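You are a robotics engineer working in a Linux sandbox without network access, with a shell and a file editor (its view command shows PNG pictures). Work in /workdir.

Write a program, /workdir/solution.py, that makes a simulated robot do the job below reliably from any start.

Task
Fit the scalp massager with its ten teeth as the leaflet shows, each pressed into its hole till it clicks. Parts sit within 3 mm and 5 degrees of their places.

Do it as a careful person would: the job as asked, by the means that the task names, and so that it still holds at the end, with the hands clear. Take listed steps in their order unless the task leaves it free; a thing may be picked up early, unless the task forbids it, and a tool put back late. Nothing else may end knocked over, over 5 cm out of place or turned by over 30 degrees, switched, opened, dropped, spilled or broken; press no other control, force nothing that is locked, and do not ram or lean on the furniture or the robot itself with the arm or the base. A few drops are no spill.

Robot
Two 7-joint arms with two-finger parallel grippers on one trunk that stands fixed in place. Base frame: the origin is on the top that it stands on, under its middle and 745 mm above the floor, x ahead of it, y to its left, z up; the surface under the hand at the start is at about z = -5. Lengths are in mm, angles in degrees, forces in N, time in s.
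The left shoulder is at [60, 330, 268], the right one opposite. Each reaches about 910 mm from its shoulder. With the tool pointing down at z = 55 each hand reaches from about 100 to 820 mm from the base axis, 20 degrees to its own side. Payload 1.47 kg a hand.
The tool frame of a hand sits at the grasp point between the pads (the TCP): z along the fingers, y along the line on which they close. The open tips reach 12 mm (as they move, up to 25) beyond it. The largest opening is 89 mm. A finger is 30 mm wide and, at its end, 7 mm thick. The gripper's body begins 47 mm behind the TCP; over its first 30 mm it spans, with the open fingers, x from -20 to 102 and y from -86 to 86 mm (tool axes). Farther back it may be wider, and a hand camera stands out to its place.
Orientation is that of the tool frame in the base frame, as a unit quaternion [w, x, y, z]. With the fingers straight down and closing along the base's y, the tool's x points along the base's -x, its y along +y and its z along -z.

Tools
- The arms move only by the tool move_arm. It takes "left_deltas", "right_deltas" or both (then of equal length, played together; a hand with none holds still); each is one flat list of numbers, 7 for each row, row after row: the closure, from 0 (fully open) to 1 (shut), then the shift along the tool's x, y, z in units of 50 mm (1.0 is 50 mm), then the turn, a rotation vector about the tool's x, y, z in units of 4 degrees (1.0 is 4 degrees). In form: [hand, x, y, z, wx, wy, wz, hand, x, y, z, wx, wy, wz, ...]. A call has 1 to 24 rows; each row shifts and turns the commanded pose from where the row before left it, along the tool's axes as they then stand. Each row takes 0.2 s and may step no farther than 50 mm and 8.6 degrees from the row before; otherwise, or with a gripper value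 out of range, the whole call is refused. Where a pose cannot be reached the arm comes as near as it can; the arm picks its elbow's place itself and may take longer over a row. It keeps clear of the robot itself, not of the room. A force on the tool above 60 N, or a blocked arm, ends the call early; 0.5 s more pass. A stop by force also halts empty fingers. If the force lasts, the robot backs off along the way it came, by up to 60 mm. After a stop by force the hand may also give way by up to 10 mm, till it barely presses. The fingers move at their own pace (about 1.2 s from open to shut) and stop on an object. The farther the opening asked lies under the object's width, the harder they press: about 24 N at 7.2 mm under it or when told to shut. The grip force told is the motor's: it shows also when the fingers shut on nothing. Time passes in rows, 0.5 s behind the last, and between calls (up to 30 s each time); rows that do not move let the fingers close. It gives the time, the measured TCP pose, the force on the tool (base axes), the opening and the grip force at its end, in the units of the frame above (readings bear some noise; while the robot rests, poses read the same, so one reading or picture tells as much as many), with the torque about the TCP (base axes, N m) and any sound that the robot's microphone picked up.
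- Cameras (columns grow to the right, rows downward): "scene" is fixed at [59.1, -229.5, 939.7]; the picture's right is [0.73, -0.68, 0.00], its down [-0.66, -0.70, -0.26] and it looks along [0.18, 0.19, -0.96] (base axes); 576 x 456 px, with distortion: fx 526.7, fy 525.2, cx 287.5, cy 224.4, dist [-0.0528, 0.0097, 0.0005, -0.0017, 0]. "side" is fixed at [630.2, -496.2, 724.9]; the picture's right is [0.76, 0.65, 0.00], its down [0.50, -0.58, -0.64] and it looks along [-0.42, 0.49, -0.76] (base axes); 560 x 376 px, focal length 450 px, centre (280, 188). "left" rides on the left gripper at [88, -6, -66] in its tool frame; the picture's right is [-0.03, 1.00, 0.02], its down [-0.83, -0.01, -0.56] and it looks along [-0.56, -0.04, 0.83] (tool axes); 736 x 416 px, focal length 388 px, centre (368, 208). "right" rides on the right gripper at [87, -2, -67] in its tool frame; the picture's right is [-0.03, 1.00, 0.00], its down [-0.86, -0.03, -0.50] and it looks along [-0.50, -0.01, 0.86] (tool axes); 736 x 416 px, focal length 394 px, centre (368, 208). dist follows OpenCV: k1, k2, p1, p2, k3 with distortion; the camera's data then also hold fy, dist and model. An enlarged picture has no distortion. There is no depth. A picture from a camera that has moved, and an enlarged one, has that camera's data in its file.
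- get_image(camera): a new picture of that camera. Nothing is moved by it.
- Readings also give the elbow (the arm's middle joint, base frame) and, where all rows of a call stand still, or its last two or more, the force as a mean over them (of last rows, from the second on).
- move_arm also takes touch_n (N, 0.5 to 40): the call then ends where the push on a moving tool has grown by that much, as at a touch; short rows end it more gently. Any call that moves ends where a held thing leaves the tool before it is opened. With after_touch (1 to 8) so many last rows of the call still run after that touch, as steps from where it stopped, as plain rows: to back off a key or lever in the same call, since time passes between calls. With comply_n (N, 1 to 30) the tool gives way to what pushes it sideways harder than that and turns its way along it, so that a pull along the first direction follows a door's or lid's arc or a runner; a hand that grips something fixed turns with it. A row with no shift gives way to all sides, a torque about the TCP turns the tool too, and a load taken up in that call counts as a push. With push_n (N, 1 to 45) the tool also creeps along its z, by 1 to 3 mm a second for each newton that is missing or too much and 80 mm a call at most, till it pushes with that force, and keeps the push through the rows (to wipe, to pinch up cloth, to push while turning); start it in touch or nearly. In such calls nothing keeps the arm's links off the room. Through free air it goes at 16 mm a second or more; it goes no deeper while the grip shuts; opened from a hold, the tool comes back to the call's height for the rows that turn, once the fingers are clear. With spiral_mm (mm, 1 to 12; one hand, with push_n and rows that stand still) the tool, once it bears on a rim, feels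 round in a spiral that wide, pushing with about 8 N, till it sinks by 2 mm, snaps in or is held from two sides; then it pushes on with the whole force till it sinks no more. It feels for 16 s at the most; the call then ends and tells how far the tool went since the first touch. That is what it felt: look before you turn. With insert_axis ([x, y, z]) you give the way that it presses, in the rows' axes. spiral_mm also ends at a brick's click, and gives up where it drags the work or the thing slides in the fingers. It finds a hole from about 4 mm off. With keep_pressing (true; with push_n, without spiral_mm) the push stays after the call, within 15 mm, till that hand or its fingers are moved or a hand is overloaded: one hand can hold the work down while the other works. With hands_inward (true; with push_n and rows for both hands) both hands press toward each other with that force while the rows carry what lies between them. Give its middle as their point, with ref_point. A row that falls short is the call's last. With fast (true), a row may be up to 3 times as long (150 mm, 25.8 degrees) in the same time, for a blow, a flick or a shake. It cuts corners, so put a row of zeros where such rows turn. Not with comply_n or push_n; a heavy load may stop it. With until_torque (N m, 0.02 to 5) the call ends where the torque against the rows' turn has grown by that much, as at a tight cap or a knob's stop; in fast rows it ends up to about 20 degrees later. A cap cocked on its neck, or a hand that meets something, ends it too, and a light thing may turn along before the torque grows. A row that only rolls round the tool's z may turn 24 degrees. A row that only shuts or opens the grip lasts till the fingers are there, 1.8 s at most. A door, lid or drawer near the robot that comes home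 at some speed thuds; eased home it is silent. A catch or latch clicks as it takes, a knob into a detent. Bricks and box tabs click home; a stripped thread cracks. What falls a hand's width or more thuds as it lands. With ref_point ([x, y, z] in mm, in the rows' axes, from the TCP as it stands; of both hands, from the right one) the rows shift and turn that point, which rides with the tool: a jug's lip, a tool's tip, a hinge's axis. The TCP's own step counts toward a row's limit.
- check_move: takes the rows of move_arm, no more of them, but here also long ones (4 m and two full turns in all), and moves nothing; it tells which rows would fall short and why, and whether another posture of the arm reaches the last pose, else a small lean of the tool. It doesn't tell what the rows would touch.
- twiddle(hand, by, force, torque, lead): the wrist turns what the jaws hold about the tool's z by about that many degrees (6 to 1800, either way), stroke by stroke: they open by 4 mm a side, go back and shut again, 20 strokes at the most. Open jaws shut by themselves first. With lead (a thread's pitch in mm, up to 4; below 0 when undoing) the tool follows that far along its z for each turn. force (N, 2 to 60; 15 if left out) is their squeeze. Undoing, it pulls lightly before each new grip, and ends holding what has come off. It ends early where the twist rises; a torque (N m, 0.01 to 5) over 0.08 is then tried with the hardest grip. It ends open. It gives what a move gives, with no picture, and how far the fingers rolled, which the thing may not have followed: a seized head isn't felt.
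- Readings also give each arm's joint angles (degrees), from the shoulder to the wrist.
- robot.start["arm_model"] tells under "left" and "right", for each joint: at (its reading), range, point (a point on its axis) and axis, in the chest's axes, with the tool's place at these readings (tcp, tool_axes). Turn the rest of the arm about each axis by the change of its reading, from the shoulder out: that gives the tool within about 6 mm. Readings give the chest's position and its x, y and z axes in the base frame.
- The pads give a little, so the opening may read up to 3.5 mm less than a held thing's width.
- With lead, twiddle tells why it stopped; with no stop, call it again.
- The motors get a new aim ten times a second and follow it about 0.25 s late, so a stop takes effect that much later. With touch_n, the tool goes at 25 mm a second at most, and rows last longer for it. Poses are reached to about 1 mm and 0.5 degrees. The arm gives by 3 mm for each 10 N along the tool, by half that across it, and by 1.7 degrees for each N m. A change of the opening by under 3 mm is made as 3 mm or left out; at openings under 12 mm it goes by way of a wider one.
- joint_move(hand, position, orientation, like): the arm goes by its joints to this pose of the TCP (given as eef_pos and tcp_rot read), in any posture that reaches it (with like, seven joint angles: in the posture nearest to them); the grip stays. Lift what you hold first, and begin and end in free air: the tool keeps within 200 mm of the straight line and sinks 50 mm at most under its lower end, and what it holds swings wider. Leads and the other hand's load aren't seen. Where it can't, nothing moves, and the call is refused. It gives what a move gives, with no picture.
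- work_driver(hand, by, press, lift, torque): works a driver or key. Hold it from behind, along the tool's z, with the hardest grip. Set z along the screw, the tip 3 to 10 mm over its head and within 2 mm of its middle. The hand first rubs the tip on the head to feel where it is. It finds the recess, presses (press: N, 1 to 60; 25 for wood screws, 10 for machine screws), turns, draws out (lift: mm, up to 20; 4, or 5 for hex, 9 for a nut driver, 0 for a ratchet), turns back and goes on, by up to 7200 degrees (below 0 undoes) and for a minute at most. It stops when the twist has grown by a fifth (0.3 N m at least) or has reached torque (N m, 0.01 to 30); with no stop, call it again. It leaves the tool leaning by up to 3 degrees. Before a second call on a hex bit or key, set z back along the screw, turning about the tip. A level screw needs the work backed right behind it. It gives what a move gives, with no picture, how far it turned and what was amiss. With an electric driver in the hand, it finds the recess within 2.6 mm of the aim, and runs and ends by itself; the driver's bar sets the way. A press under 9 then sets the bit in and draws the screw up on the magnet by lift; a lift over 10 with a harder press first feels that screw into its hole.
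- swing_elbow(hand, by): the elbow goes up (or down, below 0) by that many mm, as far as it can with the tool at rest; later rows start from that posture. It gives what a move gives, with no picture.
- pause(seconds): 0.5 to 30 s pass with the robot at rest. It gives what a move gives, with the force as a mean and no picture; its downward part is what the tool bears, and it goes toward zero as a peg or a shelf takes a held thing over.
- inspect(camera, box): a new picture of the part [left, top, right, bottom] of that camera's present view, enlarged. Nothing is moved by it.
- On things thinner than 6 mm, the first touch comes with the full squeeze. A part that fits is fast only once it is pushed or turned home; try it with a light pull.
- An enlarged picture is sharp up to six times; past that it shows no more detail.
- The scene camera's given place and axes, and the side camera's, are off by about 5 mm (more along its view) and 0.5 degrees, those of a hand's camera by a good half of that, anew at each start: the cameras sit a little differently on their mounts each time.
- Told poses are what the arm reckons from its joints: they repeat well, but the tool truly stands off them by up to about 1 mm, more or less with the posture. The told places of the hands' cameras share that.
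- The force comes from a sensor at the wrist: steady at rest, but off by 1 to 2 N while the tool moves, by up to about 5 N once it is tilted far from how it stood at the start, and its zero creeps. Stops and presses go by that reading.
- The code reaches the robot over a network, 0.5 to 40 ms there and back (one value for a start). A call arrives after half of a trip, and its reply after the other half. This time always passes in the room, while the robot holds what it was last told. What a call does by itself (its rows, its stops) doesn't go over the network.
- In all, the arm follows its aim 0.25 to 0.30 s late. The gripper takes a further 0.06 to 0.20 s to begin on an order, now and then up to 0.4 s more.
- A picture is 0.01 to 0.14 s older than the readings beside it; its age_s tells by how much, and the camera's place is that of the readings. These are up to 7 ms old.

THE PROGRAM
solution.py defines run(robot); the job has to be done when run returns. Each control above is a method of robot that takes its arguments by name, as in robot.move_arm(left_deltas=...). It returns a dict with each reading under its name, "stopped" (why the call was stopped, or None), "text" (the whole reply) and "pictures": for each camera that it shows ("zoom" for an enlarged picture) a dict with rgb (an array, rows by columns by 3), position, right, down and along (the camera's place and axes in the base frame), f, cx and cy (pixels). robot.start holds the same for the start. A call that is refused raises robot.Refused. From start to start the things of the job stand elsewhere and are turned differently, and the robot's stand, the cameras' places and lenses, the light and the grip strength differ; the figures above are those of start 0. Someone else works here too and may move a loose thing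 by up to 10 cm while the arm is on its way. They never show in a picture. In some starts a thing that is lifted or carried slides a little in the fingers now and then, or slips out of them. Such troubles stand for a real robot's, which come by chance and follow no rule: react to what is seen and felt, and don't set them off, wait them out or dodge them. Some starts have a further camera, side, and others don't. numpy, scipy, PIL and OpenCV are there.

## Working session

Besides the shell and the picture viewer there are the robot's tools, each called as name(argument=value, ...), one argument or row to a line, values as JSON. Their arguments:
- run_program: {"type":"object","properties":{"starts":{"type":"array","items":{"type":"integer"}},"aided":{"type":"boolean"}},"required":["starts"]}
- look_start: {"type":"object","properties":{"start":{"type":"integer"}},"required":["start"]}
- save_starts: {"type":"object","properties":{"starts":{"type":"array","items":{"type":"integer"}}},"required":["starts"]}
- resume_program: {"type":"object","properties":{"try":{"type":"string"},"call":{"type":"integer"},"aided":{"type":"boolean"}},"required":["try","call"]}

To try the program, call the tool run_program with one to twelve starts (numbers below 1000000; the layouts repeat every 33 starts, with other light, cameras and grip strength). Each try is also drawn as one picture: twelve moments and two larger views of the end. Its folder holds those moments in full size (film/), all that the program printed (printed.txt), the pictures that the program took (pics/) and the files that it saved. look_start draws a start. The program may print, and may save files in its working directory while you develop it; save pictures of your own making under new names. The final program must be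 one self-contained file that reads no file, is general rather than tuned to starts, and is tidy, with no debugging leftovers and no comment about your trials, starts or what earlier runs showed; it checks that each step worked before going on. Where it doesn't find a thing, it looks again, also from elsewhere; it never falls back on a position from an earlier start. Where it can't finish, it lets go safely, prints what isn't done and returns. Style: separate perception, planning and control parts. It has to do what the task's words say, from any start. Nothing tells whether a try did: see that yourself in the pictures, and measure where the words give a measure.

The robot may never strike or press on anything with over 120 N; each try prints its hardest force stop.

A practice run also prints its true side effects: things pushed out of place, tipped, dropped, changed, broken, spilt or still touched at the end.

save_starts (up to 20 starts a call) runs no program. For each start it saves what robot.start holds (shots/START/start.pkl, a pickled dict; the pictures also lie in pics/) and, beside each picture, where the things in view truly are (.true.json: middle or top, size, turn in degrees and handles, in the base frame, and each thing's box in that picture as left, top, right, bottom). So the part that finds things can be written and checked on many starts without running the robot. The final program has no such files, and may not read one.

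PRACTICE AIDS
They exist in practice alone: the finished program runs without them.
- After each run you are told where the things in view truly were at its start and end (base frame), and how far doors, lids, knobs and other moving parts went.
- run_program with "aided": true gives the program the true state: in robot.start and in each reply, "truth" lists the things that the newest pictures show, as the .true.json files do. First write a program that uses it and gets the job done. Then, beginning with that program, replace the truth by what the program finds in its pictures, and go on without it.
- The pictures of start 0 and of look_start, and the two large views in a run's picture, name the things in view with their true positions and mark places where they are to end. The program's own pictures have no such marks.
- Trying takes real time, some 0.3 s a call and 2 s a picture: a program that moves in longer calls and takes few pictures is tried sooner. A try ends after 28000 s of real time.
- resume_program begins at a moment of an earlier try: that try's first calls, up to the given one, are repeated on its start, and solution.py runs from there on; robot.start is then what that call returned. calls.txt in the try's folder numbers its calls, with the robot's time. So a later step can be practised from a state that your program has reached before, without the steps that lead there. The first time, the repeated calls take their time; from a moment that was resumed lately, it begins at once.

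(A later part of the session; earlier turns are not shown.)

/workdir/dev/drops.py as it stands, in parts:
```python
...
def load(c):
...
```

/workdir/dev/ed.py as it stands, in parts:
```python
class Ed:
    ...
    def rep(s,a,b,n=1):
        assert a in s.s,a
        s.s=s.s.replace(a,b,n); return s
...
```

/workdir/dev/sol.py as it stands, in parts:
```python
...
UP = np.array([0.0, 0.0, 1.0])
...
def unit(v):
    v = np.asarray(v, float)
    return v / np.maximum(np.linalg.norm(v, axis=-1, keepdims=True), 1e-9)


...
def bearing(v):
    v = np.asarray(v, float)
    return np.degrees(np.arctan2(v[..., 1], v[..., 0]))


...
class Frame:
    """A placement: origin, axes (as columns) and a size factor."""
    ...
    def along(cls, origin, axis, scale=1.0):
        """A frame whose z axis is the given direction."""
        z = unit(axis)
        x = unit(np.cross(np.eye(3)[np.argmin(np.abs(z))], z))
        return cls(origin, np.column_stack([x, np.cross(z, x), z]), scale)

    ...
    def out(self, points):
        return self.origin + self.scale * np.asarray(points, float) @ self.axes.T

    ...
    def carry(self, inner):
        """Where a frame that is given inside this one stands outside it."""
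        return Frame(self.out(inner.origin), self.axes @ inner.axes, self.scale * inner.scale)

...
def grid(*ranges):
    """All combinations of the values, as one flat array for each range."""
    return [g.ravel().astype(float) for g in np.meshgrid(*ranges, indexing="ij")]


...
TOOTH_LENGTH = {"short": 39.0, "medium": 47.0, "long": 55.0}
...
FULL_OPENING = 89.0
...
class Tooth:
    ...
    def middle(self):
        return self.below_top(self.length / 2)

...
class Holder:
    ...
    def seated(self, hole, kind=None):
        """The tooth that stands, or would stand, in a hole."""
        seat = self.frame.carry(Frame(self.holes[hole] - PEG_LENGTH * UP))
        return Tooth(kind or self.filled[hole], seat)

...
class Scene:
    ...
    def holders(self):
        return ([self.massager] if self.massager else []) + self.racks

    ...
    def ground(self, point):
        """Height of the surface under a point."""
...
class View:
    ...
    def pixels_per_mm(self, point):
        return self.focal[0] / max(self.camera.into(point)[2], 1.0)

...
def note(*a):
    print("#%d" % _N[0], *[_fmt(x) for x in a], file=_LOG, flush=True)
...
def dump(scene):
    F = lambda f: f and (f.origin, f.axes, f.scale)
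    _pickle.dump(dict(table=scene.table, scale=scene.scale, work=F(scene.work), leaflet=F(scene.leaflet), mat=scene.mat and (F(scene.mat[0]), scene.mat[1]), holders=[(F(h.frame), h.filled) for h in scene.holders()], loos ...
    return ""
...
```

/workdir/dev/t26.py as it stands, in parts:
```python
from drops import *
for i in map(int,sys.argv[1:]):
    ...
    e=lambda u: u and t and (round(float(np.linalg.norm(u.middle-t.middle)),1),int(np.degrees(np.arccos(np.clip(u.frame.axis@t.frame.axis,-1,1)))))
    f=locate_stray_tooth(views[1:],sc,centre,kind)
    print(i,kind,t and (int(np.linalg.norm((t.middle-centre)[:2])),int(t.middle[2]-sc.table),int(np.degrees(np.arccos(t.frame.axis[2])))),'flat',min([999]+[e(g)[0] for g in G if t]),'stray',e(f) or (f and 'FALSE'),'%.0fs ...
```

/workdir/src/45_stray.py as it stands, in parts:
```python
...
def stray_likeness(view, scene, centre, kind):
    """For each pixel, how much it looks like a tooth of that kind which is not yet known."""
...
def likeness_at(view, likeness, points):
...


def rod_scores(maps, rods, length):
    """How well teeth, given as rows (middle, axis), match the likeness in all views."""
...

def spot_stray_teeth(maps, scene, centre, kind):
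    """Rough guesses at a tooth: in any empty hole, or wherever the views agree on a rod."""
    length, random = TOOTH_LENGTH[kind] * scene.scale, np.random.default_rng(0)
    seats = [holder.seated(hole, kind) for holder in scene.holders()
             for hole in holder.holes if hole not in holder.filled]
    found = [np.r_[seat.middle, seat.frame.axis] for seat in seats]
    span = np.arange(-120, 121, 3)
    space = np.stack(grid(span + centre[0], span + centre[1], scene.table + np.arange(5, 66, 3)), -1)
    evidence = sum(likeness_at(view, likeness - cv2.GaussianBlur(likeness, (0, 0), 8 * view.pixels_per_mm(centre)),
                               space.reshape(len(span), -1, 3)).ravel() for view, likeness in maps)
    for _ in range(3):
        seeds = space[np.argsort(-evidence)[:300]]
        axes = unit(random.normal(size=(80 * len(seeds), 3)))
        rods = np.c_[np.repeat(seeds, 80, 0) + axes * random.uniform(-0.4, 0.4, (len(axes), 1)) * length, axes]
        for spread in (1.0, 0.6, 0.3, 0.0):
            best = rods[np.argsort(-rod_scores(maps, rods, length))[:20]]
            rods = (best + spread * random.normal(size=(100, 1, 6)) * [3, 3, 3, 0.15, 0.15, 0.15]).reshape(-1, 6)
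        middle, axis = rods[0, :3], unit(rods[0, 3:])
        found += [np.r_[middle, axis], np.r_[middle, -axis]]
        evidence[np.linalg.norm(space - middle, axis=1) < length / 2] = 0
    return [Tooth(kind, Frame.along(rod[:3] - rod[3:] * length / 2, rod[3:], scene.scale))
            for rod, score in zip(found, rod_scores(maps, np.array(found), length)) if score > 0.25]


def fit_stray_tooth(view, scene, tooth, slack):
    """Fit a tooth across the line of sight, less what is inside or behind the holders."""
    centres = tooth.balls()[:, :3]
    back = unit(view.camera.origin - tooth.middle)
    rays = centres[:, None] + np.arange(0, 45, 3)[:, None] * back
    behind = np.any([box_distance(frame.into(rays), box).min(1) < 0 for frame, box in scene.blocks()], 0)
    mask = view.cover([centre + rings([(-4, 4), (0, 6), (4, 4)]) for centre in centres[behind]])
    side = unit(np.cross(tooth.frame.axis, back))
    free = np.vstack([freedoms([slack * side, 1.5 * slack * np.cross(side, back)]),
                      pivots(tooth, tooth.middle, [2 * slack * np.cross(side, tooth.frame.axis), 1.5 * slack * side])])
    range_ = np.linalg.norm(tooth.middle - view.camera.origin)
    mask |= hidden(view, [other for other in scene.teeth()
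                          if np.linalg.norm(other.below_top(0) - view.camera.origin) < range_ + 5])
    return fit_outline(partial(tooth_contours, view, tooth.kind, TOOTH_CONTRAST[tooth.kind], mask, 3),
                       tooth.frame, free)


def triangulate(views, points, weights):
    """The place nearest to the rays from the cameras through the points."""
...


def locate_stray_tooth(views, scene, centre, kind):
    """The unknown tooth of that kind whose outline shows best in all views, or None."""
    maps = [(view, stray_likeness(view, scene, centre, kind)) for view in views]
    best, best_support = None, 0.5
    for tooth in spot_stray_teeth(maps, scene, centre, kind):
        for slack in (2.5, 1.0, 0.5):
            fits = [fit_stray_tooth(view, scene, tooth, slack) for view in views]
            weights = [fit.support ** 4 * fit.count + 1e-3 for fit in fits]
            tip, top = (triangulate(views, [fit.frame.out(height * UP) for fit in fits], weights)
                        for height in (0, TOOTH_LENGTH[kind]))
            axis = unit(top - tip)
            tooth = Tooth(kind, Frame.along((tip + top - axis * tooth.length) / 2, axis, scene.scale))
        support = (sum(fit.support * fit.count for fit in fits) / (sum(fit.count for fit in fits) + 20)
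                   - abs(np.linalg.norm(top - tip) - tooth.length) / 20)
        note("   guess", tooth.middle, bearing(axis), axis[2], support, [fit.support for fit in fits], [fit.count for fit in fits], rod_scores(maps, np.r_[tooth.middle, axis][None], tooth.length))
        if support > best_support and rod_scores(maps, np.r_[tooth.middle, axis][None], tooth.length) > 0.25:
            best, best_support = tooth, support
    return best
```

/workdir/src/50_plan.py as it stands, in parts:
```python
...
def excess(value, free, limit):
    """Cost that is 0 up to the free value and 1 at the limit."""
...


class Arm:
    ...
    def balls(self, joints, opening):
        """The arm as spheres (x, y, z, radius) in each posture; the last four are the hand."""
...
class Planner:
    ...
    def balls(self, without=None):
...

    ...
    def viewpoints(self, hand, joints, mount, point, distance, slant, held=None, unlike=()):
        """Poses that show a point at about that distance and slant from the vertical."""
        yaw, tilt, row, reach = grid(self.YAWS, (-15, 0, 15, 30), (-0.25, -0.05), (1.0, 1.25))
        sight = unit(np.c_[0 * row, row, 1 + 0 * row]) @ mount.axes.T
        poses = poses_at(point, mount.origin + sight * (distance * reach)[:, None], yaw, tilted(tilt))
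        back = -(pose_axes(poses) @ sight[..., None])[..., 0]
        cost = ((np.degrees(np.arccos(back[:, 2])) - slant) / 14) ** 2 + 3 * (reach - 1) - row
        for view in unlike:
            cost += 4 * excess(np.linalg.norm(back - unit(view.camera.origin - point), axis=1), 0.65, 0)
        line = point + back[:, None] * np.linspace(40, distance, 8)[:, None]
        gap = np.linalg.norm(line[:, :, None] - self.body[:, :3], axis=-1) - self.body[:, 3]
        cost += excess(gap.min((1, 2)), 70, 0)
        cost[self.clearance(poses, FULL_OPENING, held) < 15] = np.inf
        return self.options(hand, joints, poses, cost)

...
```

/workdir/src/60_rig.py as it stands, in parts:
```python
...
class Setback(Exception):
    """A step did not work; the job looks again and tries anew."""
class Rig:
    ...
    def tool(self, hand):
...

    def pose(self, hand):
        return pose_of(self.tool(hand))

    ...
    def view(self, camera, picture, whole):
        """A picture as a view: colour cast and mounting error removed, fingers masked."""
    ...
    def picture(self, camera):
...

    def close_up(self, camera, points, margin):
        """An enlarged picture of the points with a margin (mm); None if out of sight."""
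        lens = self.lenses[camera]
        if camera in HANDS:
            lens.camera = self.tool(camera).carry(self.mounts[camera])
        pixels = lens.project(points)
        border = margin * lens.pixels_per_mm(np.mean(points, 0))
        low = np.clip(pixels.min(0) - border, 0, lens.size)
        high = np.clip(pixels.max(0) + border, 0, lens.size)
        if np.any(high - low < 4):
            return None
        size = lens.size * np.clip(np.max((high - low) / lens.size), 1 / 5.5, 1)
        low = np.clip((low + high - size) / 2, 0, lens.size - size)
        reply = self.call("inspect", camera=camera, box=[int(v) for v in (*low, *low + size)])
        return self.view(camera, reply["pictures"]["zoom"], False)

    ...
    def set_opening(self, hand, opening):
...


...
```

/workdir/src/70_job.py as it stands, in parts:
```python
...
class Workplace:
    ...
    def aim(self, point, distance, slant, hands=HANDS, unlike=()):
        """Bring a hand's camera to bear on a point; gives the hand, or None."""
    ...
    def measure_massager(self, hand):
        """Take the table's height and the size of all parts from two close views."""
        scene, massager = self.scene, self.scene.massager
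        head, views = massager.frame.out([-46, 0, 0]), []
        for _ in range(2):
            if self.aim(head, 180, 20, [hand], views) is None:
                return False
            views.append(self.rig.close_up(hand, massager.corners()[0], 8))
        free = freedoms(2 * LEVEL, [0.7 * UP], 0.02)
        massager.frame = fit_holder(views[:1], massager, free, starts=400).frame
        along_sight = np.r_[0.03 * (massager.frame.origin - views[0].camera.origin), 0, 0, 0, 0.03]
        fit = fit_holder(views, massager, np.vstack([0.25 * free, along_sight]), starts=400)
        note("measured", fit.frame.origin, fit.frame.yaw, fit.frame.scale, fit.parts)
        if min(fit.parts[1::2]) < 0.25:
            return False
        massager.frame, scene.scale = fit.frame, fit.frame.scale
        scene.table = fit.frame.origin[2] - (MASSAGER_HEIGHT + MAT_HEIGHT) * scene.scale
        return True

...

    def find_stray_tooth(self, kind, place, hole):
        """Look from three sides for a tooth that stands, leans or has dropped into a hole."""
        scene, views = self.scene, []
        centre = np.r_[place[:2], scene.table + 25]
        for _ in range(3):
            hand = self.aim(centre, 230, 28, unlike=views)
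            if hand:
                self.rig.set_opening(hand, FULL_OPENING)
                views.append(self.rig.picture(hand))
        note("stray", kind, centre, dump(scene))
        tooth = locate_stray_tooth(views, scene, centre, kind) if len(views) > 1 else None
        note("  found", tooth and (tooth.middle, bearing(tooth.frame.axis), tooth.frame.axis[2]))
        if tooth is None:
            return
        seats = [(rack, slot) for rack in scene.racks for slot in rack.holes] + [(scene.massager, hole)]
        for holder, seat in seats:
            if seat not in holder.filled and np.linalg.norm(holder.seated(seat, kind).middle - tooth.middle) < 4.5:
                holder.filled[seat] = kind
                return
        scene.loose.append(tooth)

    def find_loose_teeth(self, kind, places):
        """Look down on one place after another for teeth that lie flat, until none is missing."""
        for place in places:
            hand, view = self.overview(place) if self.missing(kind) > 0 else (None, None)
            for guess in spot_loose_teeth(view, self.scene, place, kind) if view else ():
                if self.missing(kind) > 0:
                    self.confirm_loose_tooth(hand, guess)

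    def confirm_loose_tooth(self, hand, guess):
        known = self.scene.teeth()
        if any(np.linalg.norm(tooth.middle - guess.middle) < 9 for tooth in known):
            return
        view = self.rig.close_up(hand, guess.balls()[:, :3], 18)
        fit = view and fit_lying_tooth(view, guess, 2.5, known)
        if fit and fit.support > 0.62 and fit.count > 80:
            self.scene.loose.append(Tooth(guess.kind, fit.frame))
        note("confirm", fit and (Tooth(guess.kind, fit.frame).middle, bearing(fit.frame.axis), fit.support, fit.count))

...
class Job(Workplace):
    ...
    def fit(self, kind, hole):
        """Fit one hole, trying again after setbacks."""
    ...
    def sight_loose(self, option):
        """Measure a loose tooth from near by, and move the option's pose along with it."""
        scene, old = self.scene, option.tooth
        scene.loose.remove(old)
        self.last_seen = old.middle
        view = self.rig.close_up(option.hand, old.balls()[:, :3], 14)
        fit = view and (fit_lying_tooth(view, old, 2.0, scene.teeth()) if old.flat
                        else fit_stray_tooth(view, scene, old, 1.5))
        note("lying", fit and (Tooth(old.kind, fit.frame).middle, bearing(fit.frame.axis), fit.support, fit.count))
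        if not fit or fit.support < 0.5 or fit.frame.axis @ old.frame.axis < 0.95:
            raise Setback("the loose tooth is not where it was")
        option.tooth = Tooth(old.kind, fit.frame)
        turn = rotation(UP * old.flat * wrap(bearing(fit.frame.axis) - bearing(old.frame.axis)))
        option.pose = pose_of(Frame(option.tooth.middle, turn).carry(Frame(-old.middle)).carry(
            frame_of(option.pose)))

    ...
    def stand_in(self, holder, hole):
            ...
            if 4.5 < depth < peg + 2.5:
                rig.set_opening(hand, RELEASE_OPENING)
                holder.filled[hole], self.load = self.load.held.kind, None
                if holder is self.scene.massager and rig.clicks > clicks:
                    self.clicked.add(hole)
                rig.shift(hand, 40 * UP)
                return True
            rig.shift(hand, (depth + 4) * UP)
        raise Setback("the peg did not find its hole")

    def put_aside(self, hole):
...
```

```bash
cd /workdir/dev; cat > e1.py <<'EOF'
from ed import Ed
with Ed('45_stray.py') as e:
    e.span("def spot_stray_teeth(", "def fit_stray_tooth(", '''def variants(scene, kind, middle, axis):
    """A rod as a tooth either way round: where it is, and resting on what is under it."""
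    half = TOOTH_LENGTH[kind] * scene.scale / 2
    rods = [(middle, axis), (middle, -axis)]
    if abs(axis[2]) > 0.95:
        rods.append((np.r_[middle[:2], scene.ground(middle) + half], UP))
    teeth = [Tooth(kind, Frame.along(centre - half * way, way, scene.scale)) for centre, way in rods]
    return teeth + [scene.lying(kind, middle, bearing(way)) for _, way in rods if abs(way[2]) < 0.2]


def spot_stray_teeth(views, scene, centre, kind):
    """Rough guesses at a tooth: in any empty hole, or wherever the views agree on a rod."""
    length, random = TOOTH_LENGTH[kind] * scene.scale, np.random.default_rng(0)
    maps = [(view, stray_likeness(view, scene, centre, kind)) for view in views]
    teeth = [holder.seated(hole, kind) for holder in scene.holders()
             for hole in holder.holes if hole not in holder.filled]
    span = np.arange(-120, 121, 3)
    space = np.stack(grid(span + centre[0], span + centre[1], scene.table + np.arange(5, 66, 3)), -1)
    evidence = sum(likeness_at(view, likeness - cv2.GaussianBlur(likeness, (0, 0), 8 * view.pixels_per_mm(centre)),
                               space.reshape(len(span), -1, 3)).ravel() for view, likeness in maps)
    for _ in range(4):
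        seeds = space[np.argsort(-evidence)[:300]]
        axes = unit(random.normal(size=(80 * len(seeds), 3)))
        rods = np.c_[np.repeat(seeds, 80, 0) + axes * random.uniform(-0.4, 0.4, (len(axes), 1)) * length, axes]
        for spread in (1.0, 0.6, 0.3, 0.0):
            best = rods[np.argsort(-rod_scores(maps, rods, length))[:20]]
            rods = (best + spread * random.normal(size=(100, 1, 6)) * [3, 3, 3, 0.15, 0.15, 0.15]).reshape(-1, 6)
        teeth += variants(scene, kind, rods[0, :3], unit(rods[0, 3:]))
        evidence[np.linalg.norm(space - rods[0, :3], axis=1) < length / 2] = 0
    scores = rod_scores(maps, np.array([np.r_[tooth.middle, tooth.frame.axis] for tooth in teeth]), length)
    return [tooth for tooth, score in zip(teeth, scores) if score > 0.25]


''')
    e.span("def locate_stray_tooth(", None, '''def locate_stray_tooth(views, scene, guesses, least_support):
    """The tooth, near one of the guesses, whose outline shows best in all views; or None."""
    best, best_support = None, least_support
    for tooth in guesses if len(views) > 1 else ():
        for slack in (2.5, 1.0, 0.5):
            fits = [fit_stray_tooth(view, scene, tooth, slack) for view in views]
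            weights = [fit.support ** 4 * fit.count + 1e-3 for fit in fits]
            tip, top = (triangulate(views, [fit.frame.out(height * UP) for fit in fits], weights)
                        for height in (0, TOOTH_LENGTH[tooth.kind]))
            axis = unit(top - tip)
            tooth = Tooth(tooth.kind, Frame.along((tip + top - axis * tooth.length) / 2, axis, scene.scale))
        support = (sum(fit.support * fit.count for fit in fits) / (sum(fit.count for fit in fits) + 15)
                   - abs(np.linalg.norm(top - tip) - tooth.length) / 20)
        note("   guess", tooth.middle, bearing(axis), axis[2], support, [fit.support for fit in fits], [fit.count for fit in fits])
        if support > best_support:
            best, best_support = tooth, support
    return best


''')
with Ed('70_job.py') as e:
    e.span("    def find_stray_tooth(", "    def find_loose_teeth(", '''    def look_round(self, point, distance):
        """Aim a camera at a point from three sides in turn; yields the hand each time."""
        places = []
        for _ in range(3):
            hand = self.aim(point, distance, 28, unlike=places)
            if hand:
                self.rig.set_opening(hand, FULL_OPENING)
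                places.append(self.rig.camera(hand).origin)
                yield hand

    def find_stray_tooth(self, kind, place, hole):
        """Look for a tooth that stands, leans or has dropped into a hole."""
        rig, scene = self.rig, self.scene
        centre = np.r_[place[:2], scene.table + 25]
        views = [rig.picture(hand) for hand in self.look_round(centre, 230)]
        note("stray", kind, centre, dump(scene))
        rough = views and locate_stray_tooth(views, scene, spot_stray_teeth(views, scene, centre, kind), 0.4)
        note("  rough", rough and (rough.middle, bearing(rough.frame.axis), rough.frame.axis[2]))
        if not rough:
            return
        views = [rig.close_up(hand, rough.balls()[:, :3], 16) for hand in self.look_round(rough.middle, 190)]
        tooth = locate_stray_tooth(list(filter(None, views)), scene,
                                   variants(scene, kind, rough.middle, rough.frame.axis), 0.52)
        note("  found", tooth and (tooth.middle, bearing(tooth.frame.axis), tooth.frame.axis[2]))
        if tooth is None or self.is_known(tooth):
            return
        seats = [(rack, slot) for rack in scene.racks for slot in rack.holes] + [(scene.massager, hole)]
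        for holder, seat in seats:
            if seat not in holder.filled and np.linalg.norm(holder.seated(seat, kind).middle - tooth.middle) < 4.5:
                holder.filled[seat] = kind
                return
        lying = scene.lying(kind, tooth.middle, bearing(tooth.frame.axis))
        scene.loose.append(lying if tooth.flat and np.linalg.norm(lying.middle - tooth.middle) < 3 else tooth)

    def is_known(self, tooth):
        return any(np.linalg.norm(other.middle - tooth.middle) < 8 for other in self.scene.teeth())

''')
    e.rep("""        known = self.scene.teeth()
        if any(np.linalg.norm(tooth.middle - guess.middle) < 9 for tooth in known):
            return
""", """        if self.is_known(guess):
            return
""")
    e.rep("guess, 2.5, known)", "guess, 2.5, self.scene.teeth())")
    e.rep("if self.aim(head, 180, 20, [hand], views) is None:", "if self.aim(head, 180, 20, [hand], [view.camera.origin for view in views]) is None:")
    e.rep("""        if not fit or fit.support < 0.5 or fit.frame.axis @ old.frame.axis < 0.95:
            raise Setback("the loose tooth is not where it was")
        option.tooth = Tooth(old.kind, fit.frame)
""", """        if not fit or fit.support < 0.5:
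            raise Setback("the loose tooth is not where it was")
        option.tooth = Tooth(old.kind, fit.frame)
        if fit.frame.axis @ old.frame.axis < 0.95:
            scene.loose.append(option.tooth)
            raise Setback("the loose tooth points another way")
""")
    e.rep("""        raise Setback("the peg did not find its hole")
""", """        self.load.pick.upright = False
        raise Setback("the peg did not find its hole")
""")
with Ed('50_plan.py') as e:
    e.rep("""        for view in unlike:
            cost += 4 * excess(np.linalg.norm(back - unit(view.camera.origin - point), axis=1), 0.65, 0)""",
"""        for place in unlike:
            cost += 4 * excess(np.linalg.norm(back - unit(place - point), axis=1), 0.65, 0)""")
    e.rep('''at about that distance and slant from the vertical."""''', '''at about that distance and slant, unlike some camera places."""''')
with Ed('60_rig.py') as e:
    e.rep("""    def pose(self, hand):""", """    def camera(self, hand):
        return self.tool(hand).carry(self.mounts[hand])

    def pose(self, hand):""")
    e.rep("lens.camera = self.tool(camera).carry(self.mounts[camera])", "lens.camera = self.camera(camera)")
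EOF
python3 e1.py; sh build.sh 5; sed -i "s/locate_stray_tooth(views\[1:\],sc,centre,kind)/locate_stray_tooth(views[1:],sc,spot_stray_teeth(views[1:],sc,centre,kind),0.4)/" t26.py
export OMP_NUM_THREADS=1 OPENBLAS_NUM_THREADS=1; (python3 t26.py $(seq 0 20) > a.txt & python3 t26.py $(seq 21 41) > b.txt; wait); paste a.txt b.txt
```

```text
0 medium (41, 8, 91) flat 1.0 stray (1.8, 1) 4s	21 long (1, 25, 0) flat 23.1 stray (0.4, 1) 3s
1 long (155, 4, 91) flat 1.7 stray (7.3, 20) 3s	22 medium (1, 46, 0) flat 21.0 stray (1.1, 0) 3s
2 long (156, 4, 91) flat 14.9 stray None 3s	23 medium (17, 27, 91) flat 2.5 stray (1.4, 1) 4s
3 long (42, 4, 91) flat 1.9 stray (3.8, 3) 3s	24 long (1, 50, 0) flat 88.6 stray (1.9, 0) 3s
4 long (1, 46, 0) flat 158.4 stray (1.9, 0) 3s	25 long (30, 10, 90) flat 4.1 stray (4.9, 2) 4s
5 short (500, 6, 91) flat 999 stray None 3s	26 long (108, 6, 91) flat 1.7 stray (3.5, 2) 4s
6 short None flat 999 stray None 3s	27 long (58, 9, 96) flat 5.0 stray (1.1, 0) 4s
7 medium (58, 8, 83) flat 3.0 stray (1.5, 8) 4s	28 medium (3, 44, 0) flat 21.3 stray (1.6, 0) 3s
8 medium (1, 30, 0) flat 999 stray (0.8, 0) 3s	29 medium (0, 45, 0) flat 21.5 stray (1.2, 0) 3s
9 medium (0, 46, 0) flat 999 stray (0.5, 0) 2s	30 long (189, 7, 91) flat 4.2 stray None 3s
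10 medium (29, 17, 127) flat 12.4 stray (0.7, 2) 3s	31 long (88, 7, 91) flat 3.4 stray (2.4, 2) 3s
11 long (158, 6, 91) flat 1.4 stray None 2s	32 long (2, 48, 0) flat 40.6 stray (1.1, 0) 4s
12 long (36, 10, 91) flat 2.2 stray (1.0, 0) 3s	33 long (1, 34, 0) flat 34.9 stray (1.3, 0) 3s
13 long (1, 50, 0) flat 24.4 stray (0.6, 1) 3s	34 medium (26, 27, 0) flat 999 stray (0.3, 0) 3s
14 long (63, 6, 91) flat 3.3 stray None 2s	35 medium (9, 43, 0) flat 19.1 stray (1.0, 0) 3s
15 medium (1, 40, 0) flat 17.0 stray (1.2, 0) 3s	36 medium (27, 5, 91) flat 1.8 stray (0.6, 1) 4s
16 medium (1, 21, 0) flat 999 stray (1.2, 0) 3s	37 medium (3, 34, 15) flat 999 stray (1.3, 4) 3s
17 medium (0, 39, 0) flat 999 stray (0.7, 0) 3s	38 long (58, 5, 91) flat 3.6 stray (2.1, 3) 5s
18 long (36, 17, 118) flat 9.6 stray (0.5, 1) 3s	39 long (0, 31, 0) flat 204.2 stray (1.0, 0) 4s
19 long (9, 44, 0) flat 169.0 stray (0.5, 0) 3s	40 long (56, 5, 91) flat 3.4 stray (2.2, 1) 4s
20 long (0, 29, 0) flat 137.1 stray (0.8, 0) 3s	41 long (19, 24, 91) flat 1.3 stray (0.6, 1) 3s
```

run_program(
  starts=[50,58,37,41,45,47,35,39],
  aided=true,
)

```text
start 50: the program ran to its end; ended at 443 s after 532 calls; force stops 0; side effects: none; picture: runs/025_start50/film.png
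truly, at the start (base frame, mm): long wooden tooth middle [173.0, -108.0, 30.0], turned 43.0 degrees; medium wooden tooth middle [174.0, 322.0, 26.0], turned -21.0 degrees; short wooden tooth middle [271.0, 332.0, -1.0], turned 70.0 degrees; medium wooden tooth middle [188.0, 279.0, 26.0], turned 8.0 degrees; long wooden tooth middle [219.0, 312.0, 30.0], turned -138.0 degrees; long wooden tooth middle [234.0, 269.0, 30.0], turned -57.0 degrees; medium wooden tooth middle [143.0, -143.0, 26.0], turned -90.0 degrees; short wooden tooth middle [147.0, 344.0, -1.0], turned 168.0 degrees; medium wooden tooth middle [127.0, -100.0, 26.0], turned -118.0 degrees; long wooden tooth middle [265.0, 302.0, 30.0], turned 117.0 degrees; leaflet middle [410.0, -7.0, 135.0], turned -93.0 degrees; muslin middle [306.0, 570.0, 15.0], its own corners [[370.0, 499.0, -6.0], [372.0, 614.0, -5.0], [269.0, 632.0, -6.0], [244.0, 456.0, -6.0]], 21% lying open; wooden massager back middle [172.0, 64.0, 6.0], turned -101.0 degrees; green rubber mat middle [172.0, 63.0, -4.0], turned -101.0 degrees; tooth rack middle [124.0, -119.0, 3.0], turned -100.0 degrees; tooth rack middle [215.0, 293.0, 3.0], turned -102.0 degrees
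truly, at the end (base frame, mm): long wooden tooth middle [172.0, -108.0, 30.0], turned 43.0 degrees; medium wooden tooth middle [80.0, -92.0, 26.0], turned 44.0 degrees; short wooden tooth middle [190.0, 101.0, 24.0], turned -1.0 degrees; medium wooden tooth middle [139.0, -199.0, -1.0], turned -144.0 degrees; long wooden tooth middle [251.0, 318.0, 30.0], turned -137.0 degrees; long wooden tooth middle [266.0, 275.0, 30.0], turned -57.0 degrees; medium wooden tooth middle [143.0, -142.0, 26.0], turned -90.0 degrees; short wooden tooth middle [147.0, 344.0, -1.0], turned 168.0 degrees; medium wooden tooth middle [127.0, -100.0, 26.0], turned -118.0 degrees; long wooden tooth middle [297.0, 309.0, 30.0], turned 117.0 degrees; tooth rack middle [123.0, -119.0, 3.0], turned -100.0 degrees; orange rice basket middle [130.0, 727.0, 13.0], turned -68.0 degrees; green rubber mat middle [172.0, 63.0, -4.0], turned -101.0 degrees; wooden massager back middle [171.0, 64.0, 6.0], turned -100.0 degrees; yellow coarse sieve middle [94.0, 812.0, 7.0], turned -97.0 degrees; leaflet middle [410.0, -7.0, 135.0], turned -93.0 degrees
At hole 3 of the near row: no short tooth is in reach.
At hole 3 of the near row: the right arm was stopped on its way (stopped in row 3 (right hand): the held thing left the tool; the commanded 
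At hole 3 of the near row: the tooth slipped out of the fingers.
Giving up: hole 3 of the near row could not be fitted.

start 58: the program ran to its end; ended at 1321 s after 795 calls; force stops 0; side effects: none; picture: runs/025_start58/film.png
truly, at the start (base frame, mm): long wooden tooth middle [174.0, 200.0, 31.0], turned -61.0 degrees; medium wooden tooth middle [55.0, -172.0, 27.0], turned -36.0 degrees; short wooden tooth middle [180.0, 269.0, -2.0], turned -180.0 degrees; medium wooden tooth middle [153.0, -168.0, 27.0], turned -9.0 degrees; long wooden tooth middle [150.0, 241.0, 31.0], turned -158.0 degrees; long wooden tooth middle [130.0, -210.0, 31.0], turned -128.0 degrees; medium wooden tooth middle [199.0, 240.0, 27.0], turned -45.0 degrees; short wooden tooth middle [224.0, 112.0, -2.0], turned -34.0 degrees; medium wooden tooth middle [81.0, -212.0, 27.0], turned 10.0 degrees; long wooden tooth middle [104.0, -170.0, 31.0], turned -153.0 degrees; leaflet middle [352.0, 108.0, 133.0], turned -99.0 degrees; muslin middle [215.0, 511.0, 14.0], its own corners [[285.0, 446.0, -6.0], [276.0, 561.0, -6.0], [172.0, 570.0, -6.0], [163.0, 392.0, -6.0]], 21% lying open; tooth rack middle [150.0, 220.0, 3.0], turned -91.0 degrees; wooden massager back middle [115.0, 31.0, 5.0], turned -97.0 degrees; green rubber mat middle [115.0, 30.0, -5.0], turned -97.0 degrees
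truly, at the end (base frame, mm): long wooden tooth middle [141.0, 108.0, 32.0], turned -118.0 degrees; medium wooden tooth middle [114.0, 103.0, 28.0], turned 128.0 degrees; short wooden tooth middle [111.0, 83.0, 24.0], turned 51.0 degrees; medium wooden tooth middle [132.0, 51.0, 28.0], turned 10.0 degrees; long wooden tooth middle [105.0, 45.0, 32.0], turned 10.0 degrees; long wooden tooth middle [117.0, 122.0, 32.0], turned -149.0 degrees; medium wooden tooth middle [138.0, 89.0, 28.0], turned -10.0 degrees; short wooden tooth middle [135.0, 70.0, 24.0], turned -69.0 degrees; medium wooden tooth middle [108.0, 64.0, 28.0], turned -104.0 degrees; long wooden tooth middle [129.0, 32.0, 32.0], turned -147.0 degrees; wooden massager back middle [116.0, 30.0, 5.0], turned -98.0 degrees; green rubber mat middle [115.0, 30.0, -5.0], turned -97.0 degrees; yellow coarse sieve middle [-69.0, 743.0, 5.0], turned -96.0 degrees; tooth rack middle [150.0, 221.0, 3.0], turned -91.0 degrees; leaflet middle [352.0, 108.0, 133.0], turned -99.0 degrees; orange rice basket middle [34.0, 650.0, 12.0], turned -134.0 degrees
At hole 3 of the far row: the tooth slipped out of the fingers.
At hole 3 of the far row: the right arm was stopped on its way (stopped in row 3 (right hand): the held thing left the tool; the commanded p
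At hole 2 of the far row: the right arm was stopped on its way (the held thing left the tool).
At hole 2 of the far row: the tooth slipped out of the fingers.

start 37: the program ran to its end; ended at 1378 s after 837 calls; force stops 0; side effects: none; picture: runs/025_start37/film.png
truly, at the start (base frame, mm): long wooden tooth middle [232.0, 310.0, 29.0], turned 83.0 degrees; medium wooden tooth middle [261.0, -87.0, 25.0], turned 15.0 degrees; short wooden tooth middle [211.0, 378.0, -3.0], turned -12.0 degrees; medium wooden tooth middle [270.0, -42.0, 25.0], turned 85.0 degrees; long wooden tooth middle [206.0, 348.0, 29.0], turned 84.0 degrees; long wooden tooth middle [253.0, 351.0, 29.0], turned -95.0 degrees; medium wooden tooth middle [181.0, -74.0, 25.0], turned -7.0 degrees; short wooden tooth middle [278.0, 348.0, -3.0], turned 84.0 degrees; medium wooden tooth middle [217.0, -103.0, 25.0], turned -135.0 degrees; long wooden tooth middle [226.0, -58.0, 29.0], turned 9.0 degrees; leaflet middle [492.0, 99.0, 118.0], turned -75.0 degrees; small steel beaker middle [95.0, 737.0, 19.0], turned -57.0 degrees; orange rice basket middle [0.0, 718.0, 12.0], turned -141.0 degrees; teal soaking cup middle [101.0, 884.0, 16.0], turned -97.0 degrees; tooth rack middle [232.0, -77.0, 2.0], turned -70.0 degrees; wooden massager back middle [210.0, 129.0, 4.0], turned -86.0 degrees
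truly, at the end (base frame, mm): long wooden tooth middle [193.0, 213.0, 30.0], turned -20.0 degrees; medium wooden tooth middle [222.0, 149.0, 26.0], turned -71.0 degrees; short wooden tooth middle [195.0, 175.0, 22.0], turned 35.0 degrees; medium wooden tooth middle [219.0, 186.0, 26.0], turned 135.0 degrees; long wooden tooth middle [197.0, 138.0, 30.0], turned -2.0 degrees; long wooden tooth middle [223.0, 130.0, 30.0], turned 177.0 degrees; medium wooden tooth middle [194.0, 194.0, 26.0], turned -58.0 degrees; short wooden tooth middle [220.0, 167.0, 22.0], turned 88.0 degrees; medium wooden tooth middle [196.0, 157.0, 26.0], turned 78.0 degrees; long wooden tooth middle [218.0, 205.0, 30.0], turned -12.0 degrees; wooden massager back middle [211.0, 126.0, 4.0], turned -87.0 degrees; green rubber mat middle [210.0, 128.0, -6.0], turned -86.0 degrees; yellow coarse sieve middle [-113.0, 800.0, 4.0], turned -120.0 degrees; tooth rack middle [207.0, 328.0, 2.0], turned -86.0 degrees; orange rice basket middle [0.0, 718.0, 12.0], turned -141.0 degrees; tooth rack middle [235.0, -77.0, 2.0], turned -70.0 degrees
At hole 3 of the far row: the left arm was stopped on its way (the held thing left the tool).
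At hole 3 of the far row: the tooth slipped out of the fingers.
At hole 3 of the near row: the loose tooth is not where it was.
At hole 2 of the near row: the tooth slipped out of the fingers.

start 41: the program ran to its end; ended at 727 s after 762 calls; force stops 0; side effects: none; picture: runs/025_start41/film.png
truly, at the start (base frame, mm): long wooden tooth middle [285.0, 260.0, 31.0], turned 56.0 degrees; medium wooden tooth middle [372.0, 252.0, 27.0], turned 146.0 degrees; short wooden tooth middle [97.0, -101.0, 23.0], turned 48.0 degrees; medium wooden tooth middle [97.0, -51.0, 27.0], turned 89.0 degrees; long wooden tooth middle [327.0, 231.0, 31.0], turned -104.0 degrees; long wooden tooth middle [330.0, 280.0, 31.0], turned -145.0 degrees; medium wooden tooth middle [141.0, -127.0, 27.0], turned 114.0 degrees; short wooden tooth middle [433.0, 260.0, -3.0], turned -34.0 degrees; medium wooden tooth middle [368.0, 202.0, 27.0], turned -75.0 degrees; long wooden tooth middle [53.0, -75.0, 31.0], turned 52.0 degrees; leaflet middle [473.0, 55.0, 121.0], turned -125.0 degrees; tooth rack middle [339.0, 249.0, 2.0], turned 55.0 degrees; muslin middle [543.0, 461.0, 13.0], its own corners [[571.0, 369.0, -8.0], [621.0, 473.0, -7.0], [536.0, 533.0, -8.0], [439.0, 384.0, -8.0]], 21% lying open; small steel beaker middle [515.0, 611.0, 18.0], turned -106.0 degrees; wooden massager back middle [216.0, 95.0, 4.0], turned -127.0 degrees; green rubber mat middle [215.0, 94.0, -6.0], turned -127.0 degrees
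truly, at the end (base frame, mm): long wooden tooth middle [285.0, 260.0, 31.0], turned 56.0 degrees; medium wooden tooth middle [242.0, 106.0, 28.0], turned 17.0 degrees; short wooden tooth middle [240.0, 146.0, 24.0], turned -20.0 degrees; medium wooden tooth middle [252.0, 161.0, 28.0], turned 142.0 degrees; long wooden tooth middle [327.0, 231.0, 31.0], turned -104.0 degrees; long wooden tooth middle [330.0, 280.0, 31.0], turned -145.0 degrees; medium wooden tooth middle [136.0, 303.0, -3.0], turned -64.0 degrees; short wooden tooth middle [255.0, 121.0, 24.0], turned -172.0 degrees; medium wooden tooth middle [267.0, 137.0, 28.0], turned -117.0 degrees; long wooden tooth middle [53.0, -75.0, 31.0], turned 52.0 degrees; leaflet middle [473.0, 55.0, 121.0], turned -125.0 degrees; wooden massager back middle [217.0, 95.0, 4.0], turned -128.0 degrees; green rubber mat middle [215.0, 94.0, -6.0], turned -127.0 degrees; tooth rack middle [108.0, -82.0, 2.0], turned 59.0 degrees; tooth rack middle [339.0, 249.0, 2.0], turned 55.0 degrees; yellow coarse sieve middle [416.0, 819.0, 4.0], turned -117.0 degrees
At hole 3 of the far row: the tooth slipped out of the fingers.
At hole 2 of the far row: the left arm was stopped on its way (the held thing left the tool).
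At hole 2 of the far row: the tooth slipped out of the fingers.
At hole 2 of the near row: the left arm was stopped on its way (the held thing left the tool).

start 45: the program ran to its end; ended at 989 s after 671 calls; force stops 0; side effects: none; picture: runs/025_start45/film.png
truly, at the start (base frame, mm): long wooden tooth middle [272.0, 91.0, 34.0], turned 42.0 degrees; medium wooden tooth middle [291.0, -324.0, 30.0], turned 9.0 degrees; short wooden tooth middle [208.0, 151.0, 0.0], turned 90.0 degrees; medium wooden tooth middle [239.0, 127.0, 30.0], turned 143.0 degrees; long wooden tooth middle [288.0, 137.0, 34.0], turned -169.0 degrees; long wooden tooth middle [339.0, -313.0, 34.0], turned -122.0 degrees; medium wooden tooth middle [355.0, -267.0, 30.0], turned 149.0 degrees; short wooden tooth middle [236.0, 50.0, 0.0], turned -85.0 degrees; medium wooden tooth middle [306.0, -278.0, 30.0], turned 144.0 degrees; long wooden tooth middle [257.0, -289.0, 34.0], turned -31.0 degrees; leaflet middle [535.0, -146.0, 128.0], turned -85.0 degrees; tooth rack middle [243.0, 107.0, 5.0], turned -79.0 degrees; tooth rack middle [310.0, -298.0, 5.0], turned -77.0 degrees; wooden massager back middle [266.0, -93.0, 7.0], turned -82.0 degrees; green rubber mat middle [266.0, -94.0, -3.0], turned -82.0 degrees; muslin middle [236.0, 397.0, 16.0], its own corners [[321.0, 353.0, -4.0], [282.0, 461.0, -4.0], [179.0, 442.0, -4.0], [218.0, 269.0, -4.0]], 21% lying open
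truly, at the end (base frame, mm): long wooden tooth middle [269.0, -8.0, 35.0], turned -169.0 degrees; medium wooden tooth middle [249.0, -60.0, 31.0], turned 112.0 degrees; short wooden tooth middle [247.0, -41.0, 27.0], turned 38.0 degrees; medium wooden tooth middle [276.0, -66.0, 31.0], turned 78.0 degrees; long wooden tooth middle [279.0, -86.0, 35.0], turned 169.0 degrees; long wooden tooth middle [241.0, -1.0, 35.0], turned -18.0 degrees; medium wooden tooth middle [271.0, -27.0, 31.0], turned -157.0 degrees; short wooden tooth middle [274.0, -47.0, 27.0], turned -81.0 degrees; medium wooden tooth middle [244.0, -21.0, 31.0], turned -94.0 degrees; long wooden tooth middle [252.0, -80.0, 35.0], turned 52.0 degrees; wooden massager back middle [267.0, -91.0, 7.0], turned -82.0 degrees; green rubber mat middle [266.0, -94.0, -3.0], turned -82.0 degrees; tooth rack middle [243.0, 107.0, 5.0], turned -79.0 degrees; tooth rack middle [310.0, -298.0, 5.0], turned -77.0 degrees; leaflet middle [535.0, -146.0, 128.0], turned -85.0 degrees; muslin middle [236.0, 397.0, 16.0], its own corners [[321.0, 353.0, -4.0], [282.0, 461.0, -4.0], [179.0, 442.0, -4.0], [218.0, 269.0, -4.0]], 21% lying open
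At hole 2 of the far row: the right arm was stopped on its way (the held thing left the tool).
At hole 2 of the far row: the tooth slipped out of the fingers.
At hole 2 of the far row: the right arm was stopped on its way (stopped in row 3 (right hand): the held thing left the tool; the commanded p
At hole 1 of the far row: the left arm fell short of its goal.

start 47: the program ran to its end; ended at 940 s after 756 calls; force stops 0; side effects: none; picture: runs/025_start47/film.png
truly, at the start (base frame, mm): long wooden tooth middle [292.0, -143.0, 36.0], turned 76.0 degrees; medium wooden tooth middle [305.0, 321.0, 32.0], turned -112.0 degrees; short wooden tooth middle [381.0, 214.0, 3.0], turned 80.0 degrees; medium wooden tooth middle [398.0, 297.0, 32.0], turned -73.0 degrees; long wooden tooth middle [274.0, -100.0, 36.0], turned -54.0 degrees; long wooden tooth middle [365.0, 264.0, 36.0], turned 57.0 degrees; medium wooden tooth middle [321.0, -107.0, 32.0], turned 176.0 degrees; short wooden tooth middle [405.0, 327.0, 4.0], turned -2.0 degrees; medium wooden tooth middle [319.0, 276.0, 32.0], turned -80.0 degrees; long wooden tooth middle [352.0, 309.0, 36.0], turned -54.0 degrees; tooth rack middle [347.0, 290.0, 8.0], turned -104.0 degrees; leaflet middle [553.0, 63.0, 124.0], turned -91.0 degrees; tooth rack middle [271.0, -119.0, 8.0], turned -99.0 degrees; wooden massager back middle [329.0, 90.0, 11.0], turned -103.0 degrees; green rubber mat middle [329.0, 89.0, 1.0], turned -103.0 degrees; muslin middle [440.0, 566.0, 20.0], its own corners [[504.0, 494.0, -1.0], [506.0, 610.0, 0.0], [404.0, 629.0, -1.0], [377.0, 453.0, -1.0]], 21% lying open
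truly, at the end (base frame, mm): long wooden tooth middle [292.0, -143.0, 36.0], turned 76.0 degrees; short wooden tooth middle [328.0, 143.0, 29.0], turned 60.0 degrees; medium wooden tooth middle [346.0, 110.0, 33.0], turned -19.0 degrees; long wooden tooth middle [274.0, -100.0, 36.0], turned -54.0 degrees; medium wooden tooth middle [355.0, 147.0, 33.0], turned -171.0 degrees; tooth rack middle [271.0, -119.0, 8.0], turned -99.0 degrees; green rubber mat middle [329.0, 89.0, 1.0], turned -103.0 degrees; leaflet middle [553.0, 63.0, 124.0], turned -91.0 degrees; wooden massager back middle [328.0, 91.0, 11.0], turned -104.0 degrees
At hole 3 of the far row: the right arm was stopped on its way (stopped in row 3 (right hand): the force on the tool changed by as much as w
At hole 3 of the far row: the right arm was stopped on its way (stopped in row 1 (right hand): the held thing left the tool; the commanded p
At hole 3 of the far row: the tooth slipped out of the fingers.
At hole 4 of the far row: the left arm was stopped on its way (the held thing left the tool).
CRASH SystemExit('DEV missing long')

start 35: the program ran to its end; ended at 825 s after 588 calls; force stops 0; side effects: none; picture: runs/025_start35/film.png
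truly, at the start (base frame, mm): long wooden tooth middle [93.0, -30.0, 30.0], turned 29.0 degrees; medium wooden tooth middle [91.0, -77.0, 26.0], turned -95.0 degrees; short wooden tooth middle [368.0, 326.0, -3.0], turned -123.0 degrees; medium wooden tooth middle [133.0, -57.0, 26.0], turned -175.0 degrees; long wooden tooth middle [348.0, 301.0, 30.0], turned -6.0 degrees; long wooden tooth middle [173.0, -84.0, 30.0], turned 63.0 degrees; medium wooden tooth middle [388.0, 274.0, 26.0], turned -65.0 degrees; short wooden tooth middle [412.0, 211.0, -3.0], turned 47.0 degrees; medium wooden tooth middle [131.0, -104.0, 26.0], turned 157.0 degrees; long wooden tooth middle [345.0, 255.0, 30.0], turned 107.0 degrees; leaflet middle [426.0, -22.0, 125.0], turned -119.0 degrees; wooden massager back middle [252.0, 105.0, 5.0], turned -115.0 degrees; green rubber mat middle [251.0, 104.0, -5.0], turned -115.0 degrees; tooth rack middle [337.0, 285.0, 2.0], turned -125.0 degrees; muslin middle [542.0, 470.0, 14.0], its own corners [[573.0, 379.0, -7.0], [620.0, 485.0, -6.0], [533.0, 542.0, -7.0], [440.0, 390.0, -7.0]], 21% lying open; orange rice basket middle [464.0, 655.0, 14.0], turned -121.0 degrees
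truly, at the end (base frame, mm): long wooden tooth middle [249.0, 124.0, 31.0], turned -72.0 degrees; medium wooden tooth middle [258.0, 141.0, 27.0], turned 164.0 degrees; short wooden tooth middle [266.0, 158.0, 23.0], turned -146.0 degrees; medium wooden tooth middle [293.0, 155.0, 27.0], turned -97.0 degrees; long wooden tooth middle [268.0, 104.0, 31.0], turned -129.0 degrees; long wooden tooth middle [283.0, 192.0, 31.0], turned 90.0 degrees; medium wooden tooth middle [276.0, 121.0, 27.0], turned 169.0 degrees; short wooden tooth middle [285.0, 138.0, 23.0], turned 135.0 degrees; medium wooden tooth middle [275.0, 175.0, 27.0], turned 163.0 degrees; long wooden tooth middle [301.0, 173.0, 31.0], turned -173.0 degrees; wooden massager back middle [255.0, 107.0, 5.0], turned -116.0 degrees; green rubber mat middle [251.0, 104.0, -5.0], turned -115.0 degrees; leaflet middle [426.0, -22.0, 125.0], turned -119.0 degrees; tooth rack middle [337.0, 285.0, 2.0], turned -125.0 degrees; tooth rack middle [122.0, -74.0, 2.0], turned -124.0 degrees
At hole 3 of the far row: the left arm was stopped on its way (the held thing left the tool).
At hole 3 of the far row: the tooth slipped out of the fingers.
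At hole 2 of the far row: the tooth slipped out of the fingers.
At hole 2 of the near row: the tooth slipped out of the fingers.

start 39: the program ran to its end; ended at 720 s after 541 calls; force stops 0; side effects: none; picture: runs/025_start39/film.png
truly, at the start (base frame, mm): long wooden tooth middle [230.0, 88.0, 33.0], turned -49.0 degrees; medium wooden tooth middle [309.0, -290.0, 29.0], turned 31.0 degrees; short wooden tooth middle [185.0, 61.0, -1.0], turned -62.0 degrees; medium wooden tooth middle [275.0, 107.0, 29.0], turned -73.0 degrees; long wooden tooth middle [192.0, 116.0, 33.0], turned -137.0 degrees; long wooden tooth middle [356.0, -278.0, 33.0], turned 162.0 degrees; medium wooden tooth middle [343.0, -323.0, 29.0], turned -131.0 degrees; short wooden tooth middle [349.0, 81.0, -1.0], turned 151.0 degrees; medium wooden tooth middle [282.0, 155.0, 29.0], turned 143.0 degrees; long wooden tooth middle [237.0, 135.0, 33.0], turned -129.0 degrees; leaflet middle [539.0, -110.0, 125.0], turned -78.0 degrees; tooth rack middle [314.0, -310.0, 4.0], turned -76.0 degrees; wooden massager back middle [267.0, -95.0, 6.0], turned -82.0 degrees; tooth rack middle [245.0, 117.0, 4.0], turned -67.0 degrees; green rubber mat middle [268.0, -96.0, -4.0], turned -82.0 degrees; muslin middle [239.0, 395.0, 16.0], its own corners [[324.0, 351.0, -5.0], [285.0, 459.0, -4.0], [183.0, 441.0, -5.0], [220.0, 267.0, -5.0]], 21% lying open
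truly, at the end (base frame, mm): long wooden tooth middle [280.0, -90.0, 34.0], turned -70.0 degrees; medium wooden tooth middle [250.0, -64.0, 29.0], turned -66.0 degrees; short wooden tooth middle [248.0, -45.0, 25.0], turned -127.0 degrees; medium wooden tooth middle [272.0, -32.0, 29.0], turned 174.0 degrees; long wooden tooth middle [242.0, -7.0, 34.0], turned 127.0 degrees; long wooden tooth middle [269.0, -13.0, 34.0], turned -116.0 degrees; medium wooden tooth middle [245.0, -26.0, 29.0], turned -61.0 degrees; short wooden tooth middle [274.0, -51.0, 25.0], turned -68.0 degrees; medium wooden tooth middle [277.0, -70.0, 29.0], turned 81.0 degrees; long wooden tooth middle [253.0, -84.0, 34.0], turned 136.0 degrees; wooden massager back middle [267.0, -95.0, 6.0], turned -82.0 degrees; green rubber mat middle [268.0, -96.0, -4.0], turned -82.0 degrees; tooth rack middle [245.0, 117.0, 4.0], turned -67.0 degrees; tooth rack middle [314.0, -310.0, 4.0], turned -75.0 degrees; leaflet middle [539.0, -110.0, 125.0], turned -78.0 degrees; muslin middle [239.0, 395.0, 16.0], its own corners [[324.0, 351.0, -5.0], [285.0, 459.0, -4.0], [183.0, 441.0, -5.0], [220.0, 267.0, -5.0]], 21% lying open
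At hole 3 of the near row: the right arm was stopped on its way (the held thing left the tool).
At hole 3 of the near row: the tooth slipped out of the fingers.
At hole 2 of the far row: the left arm was stopped on its way (the held thing left the tool).
At hole 2 of the far row: the tooth slipped out of the fingers.
```

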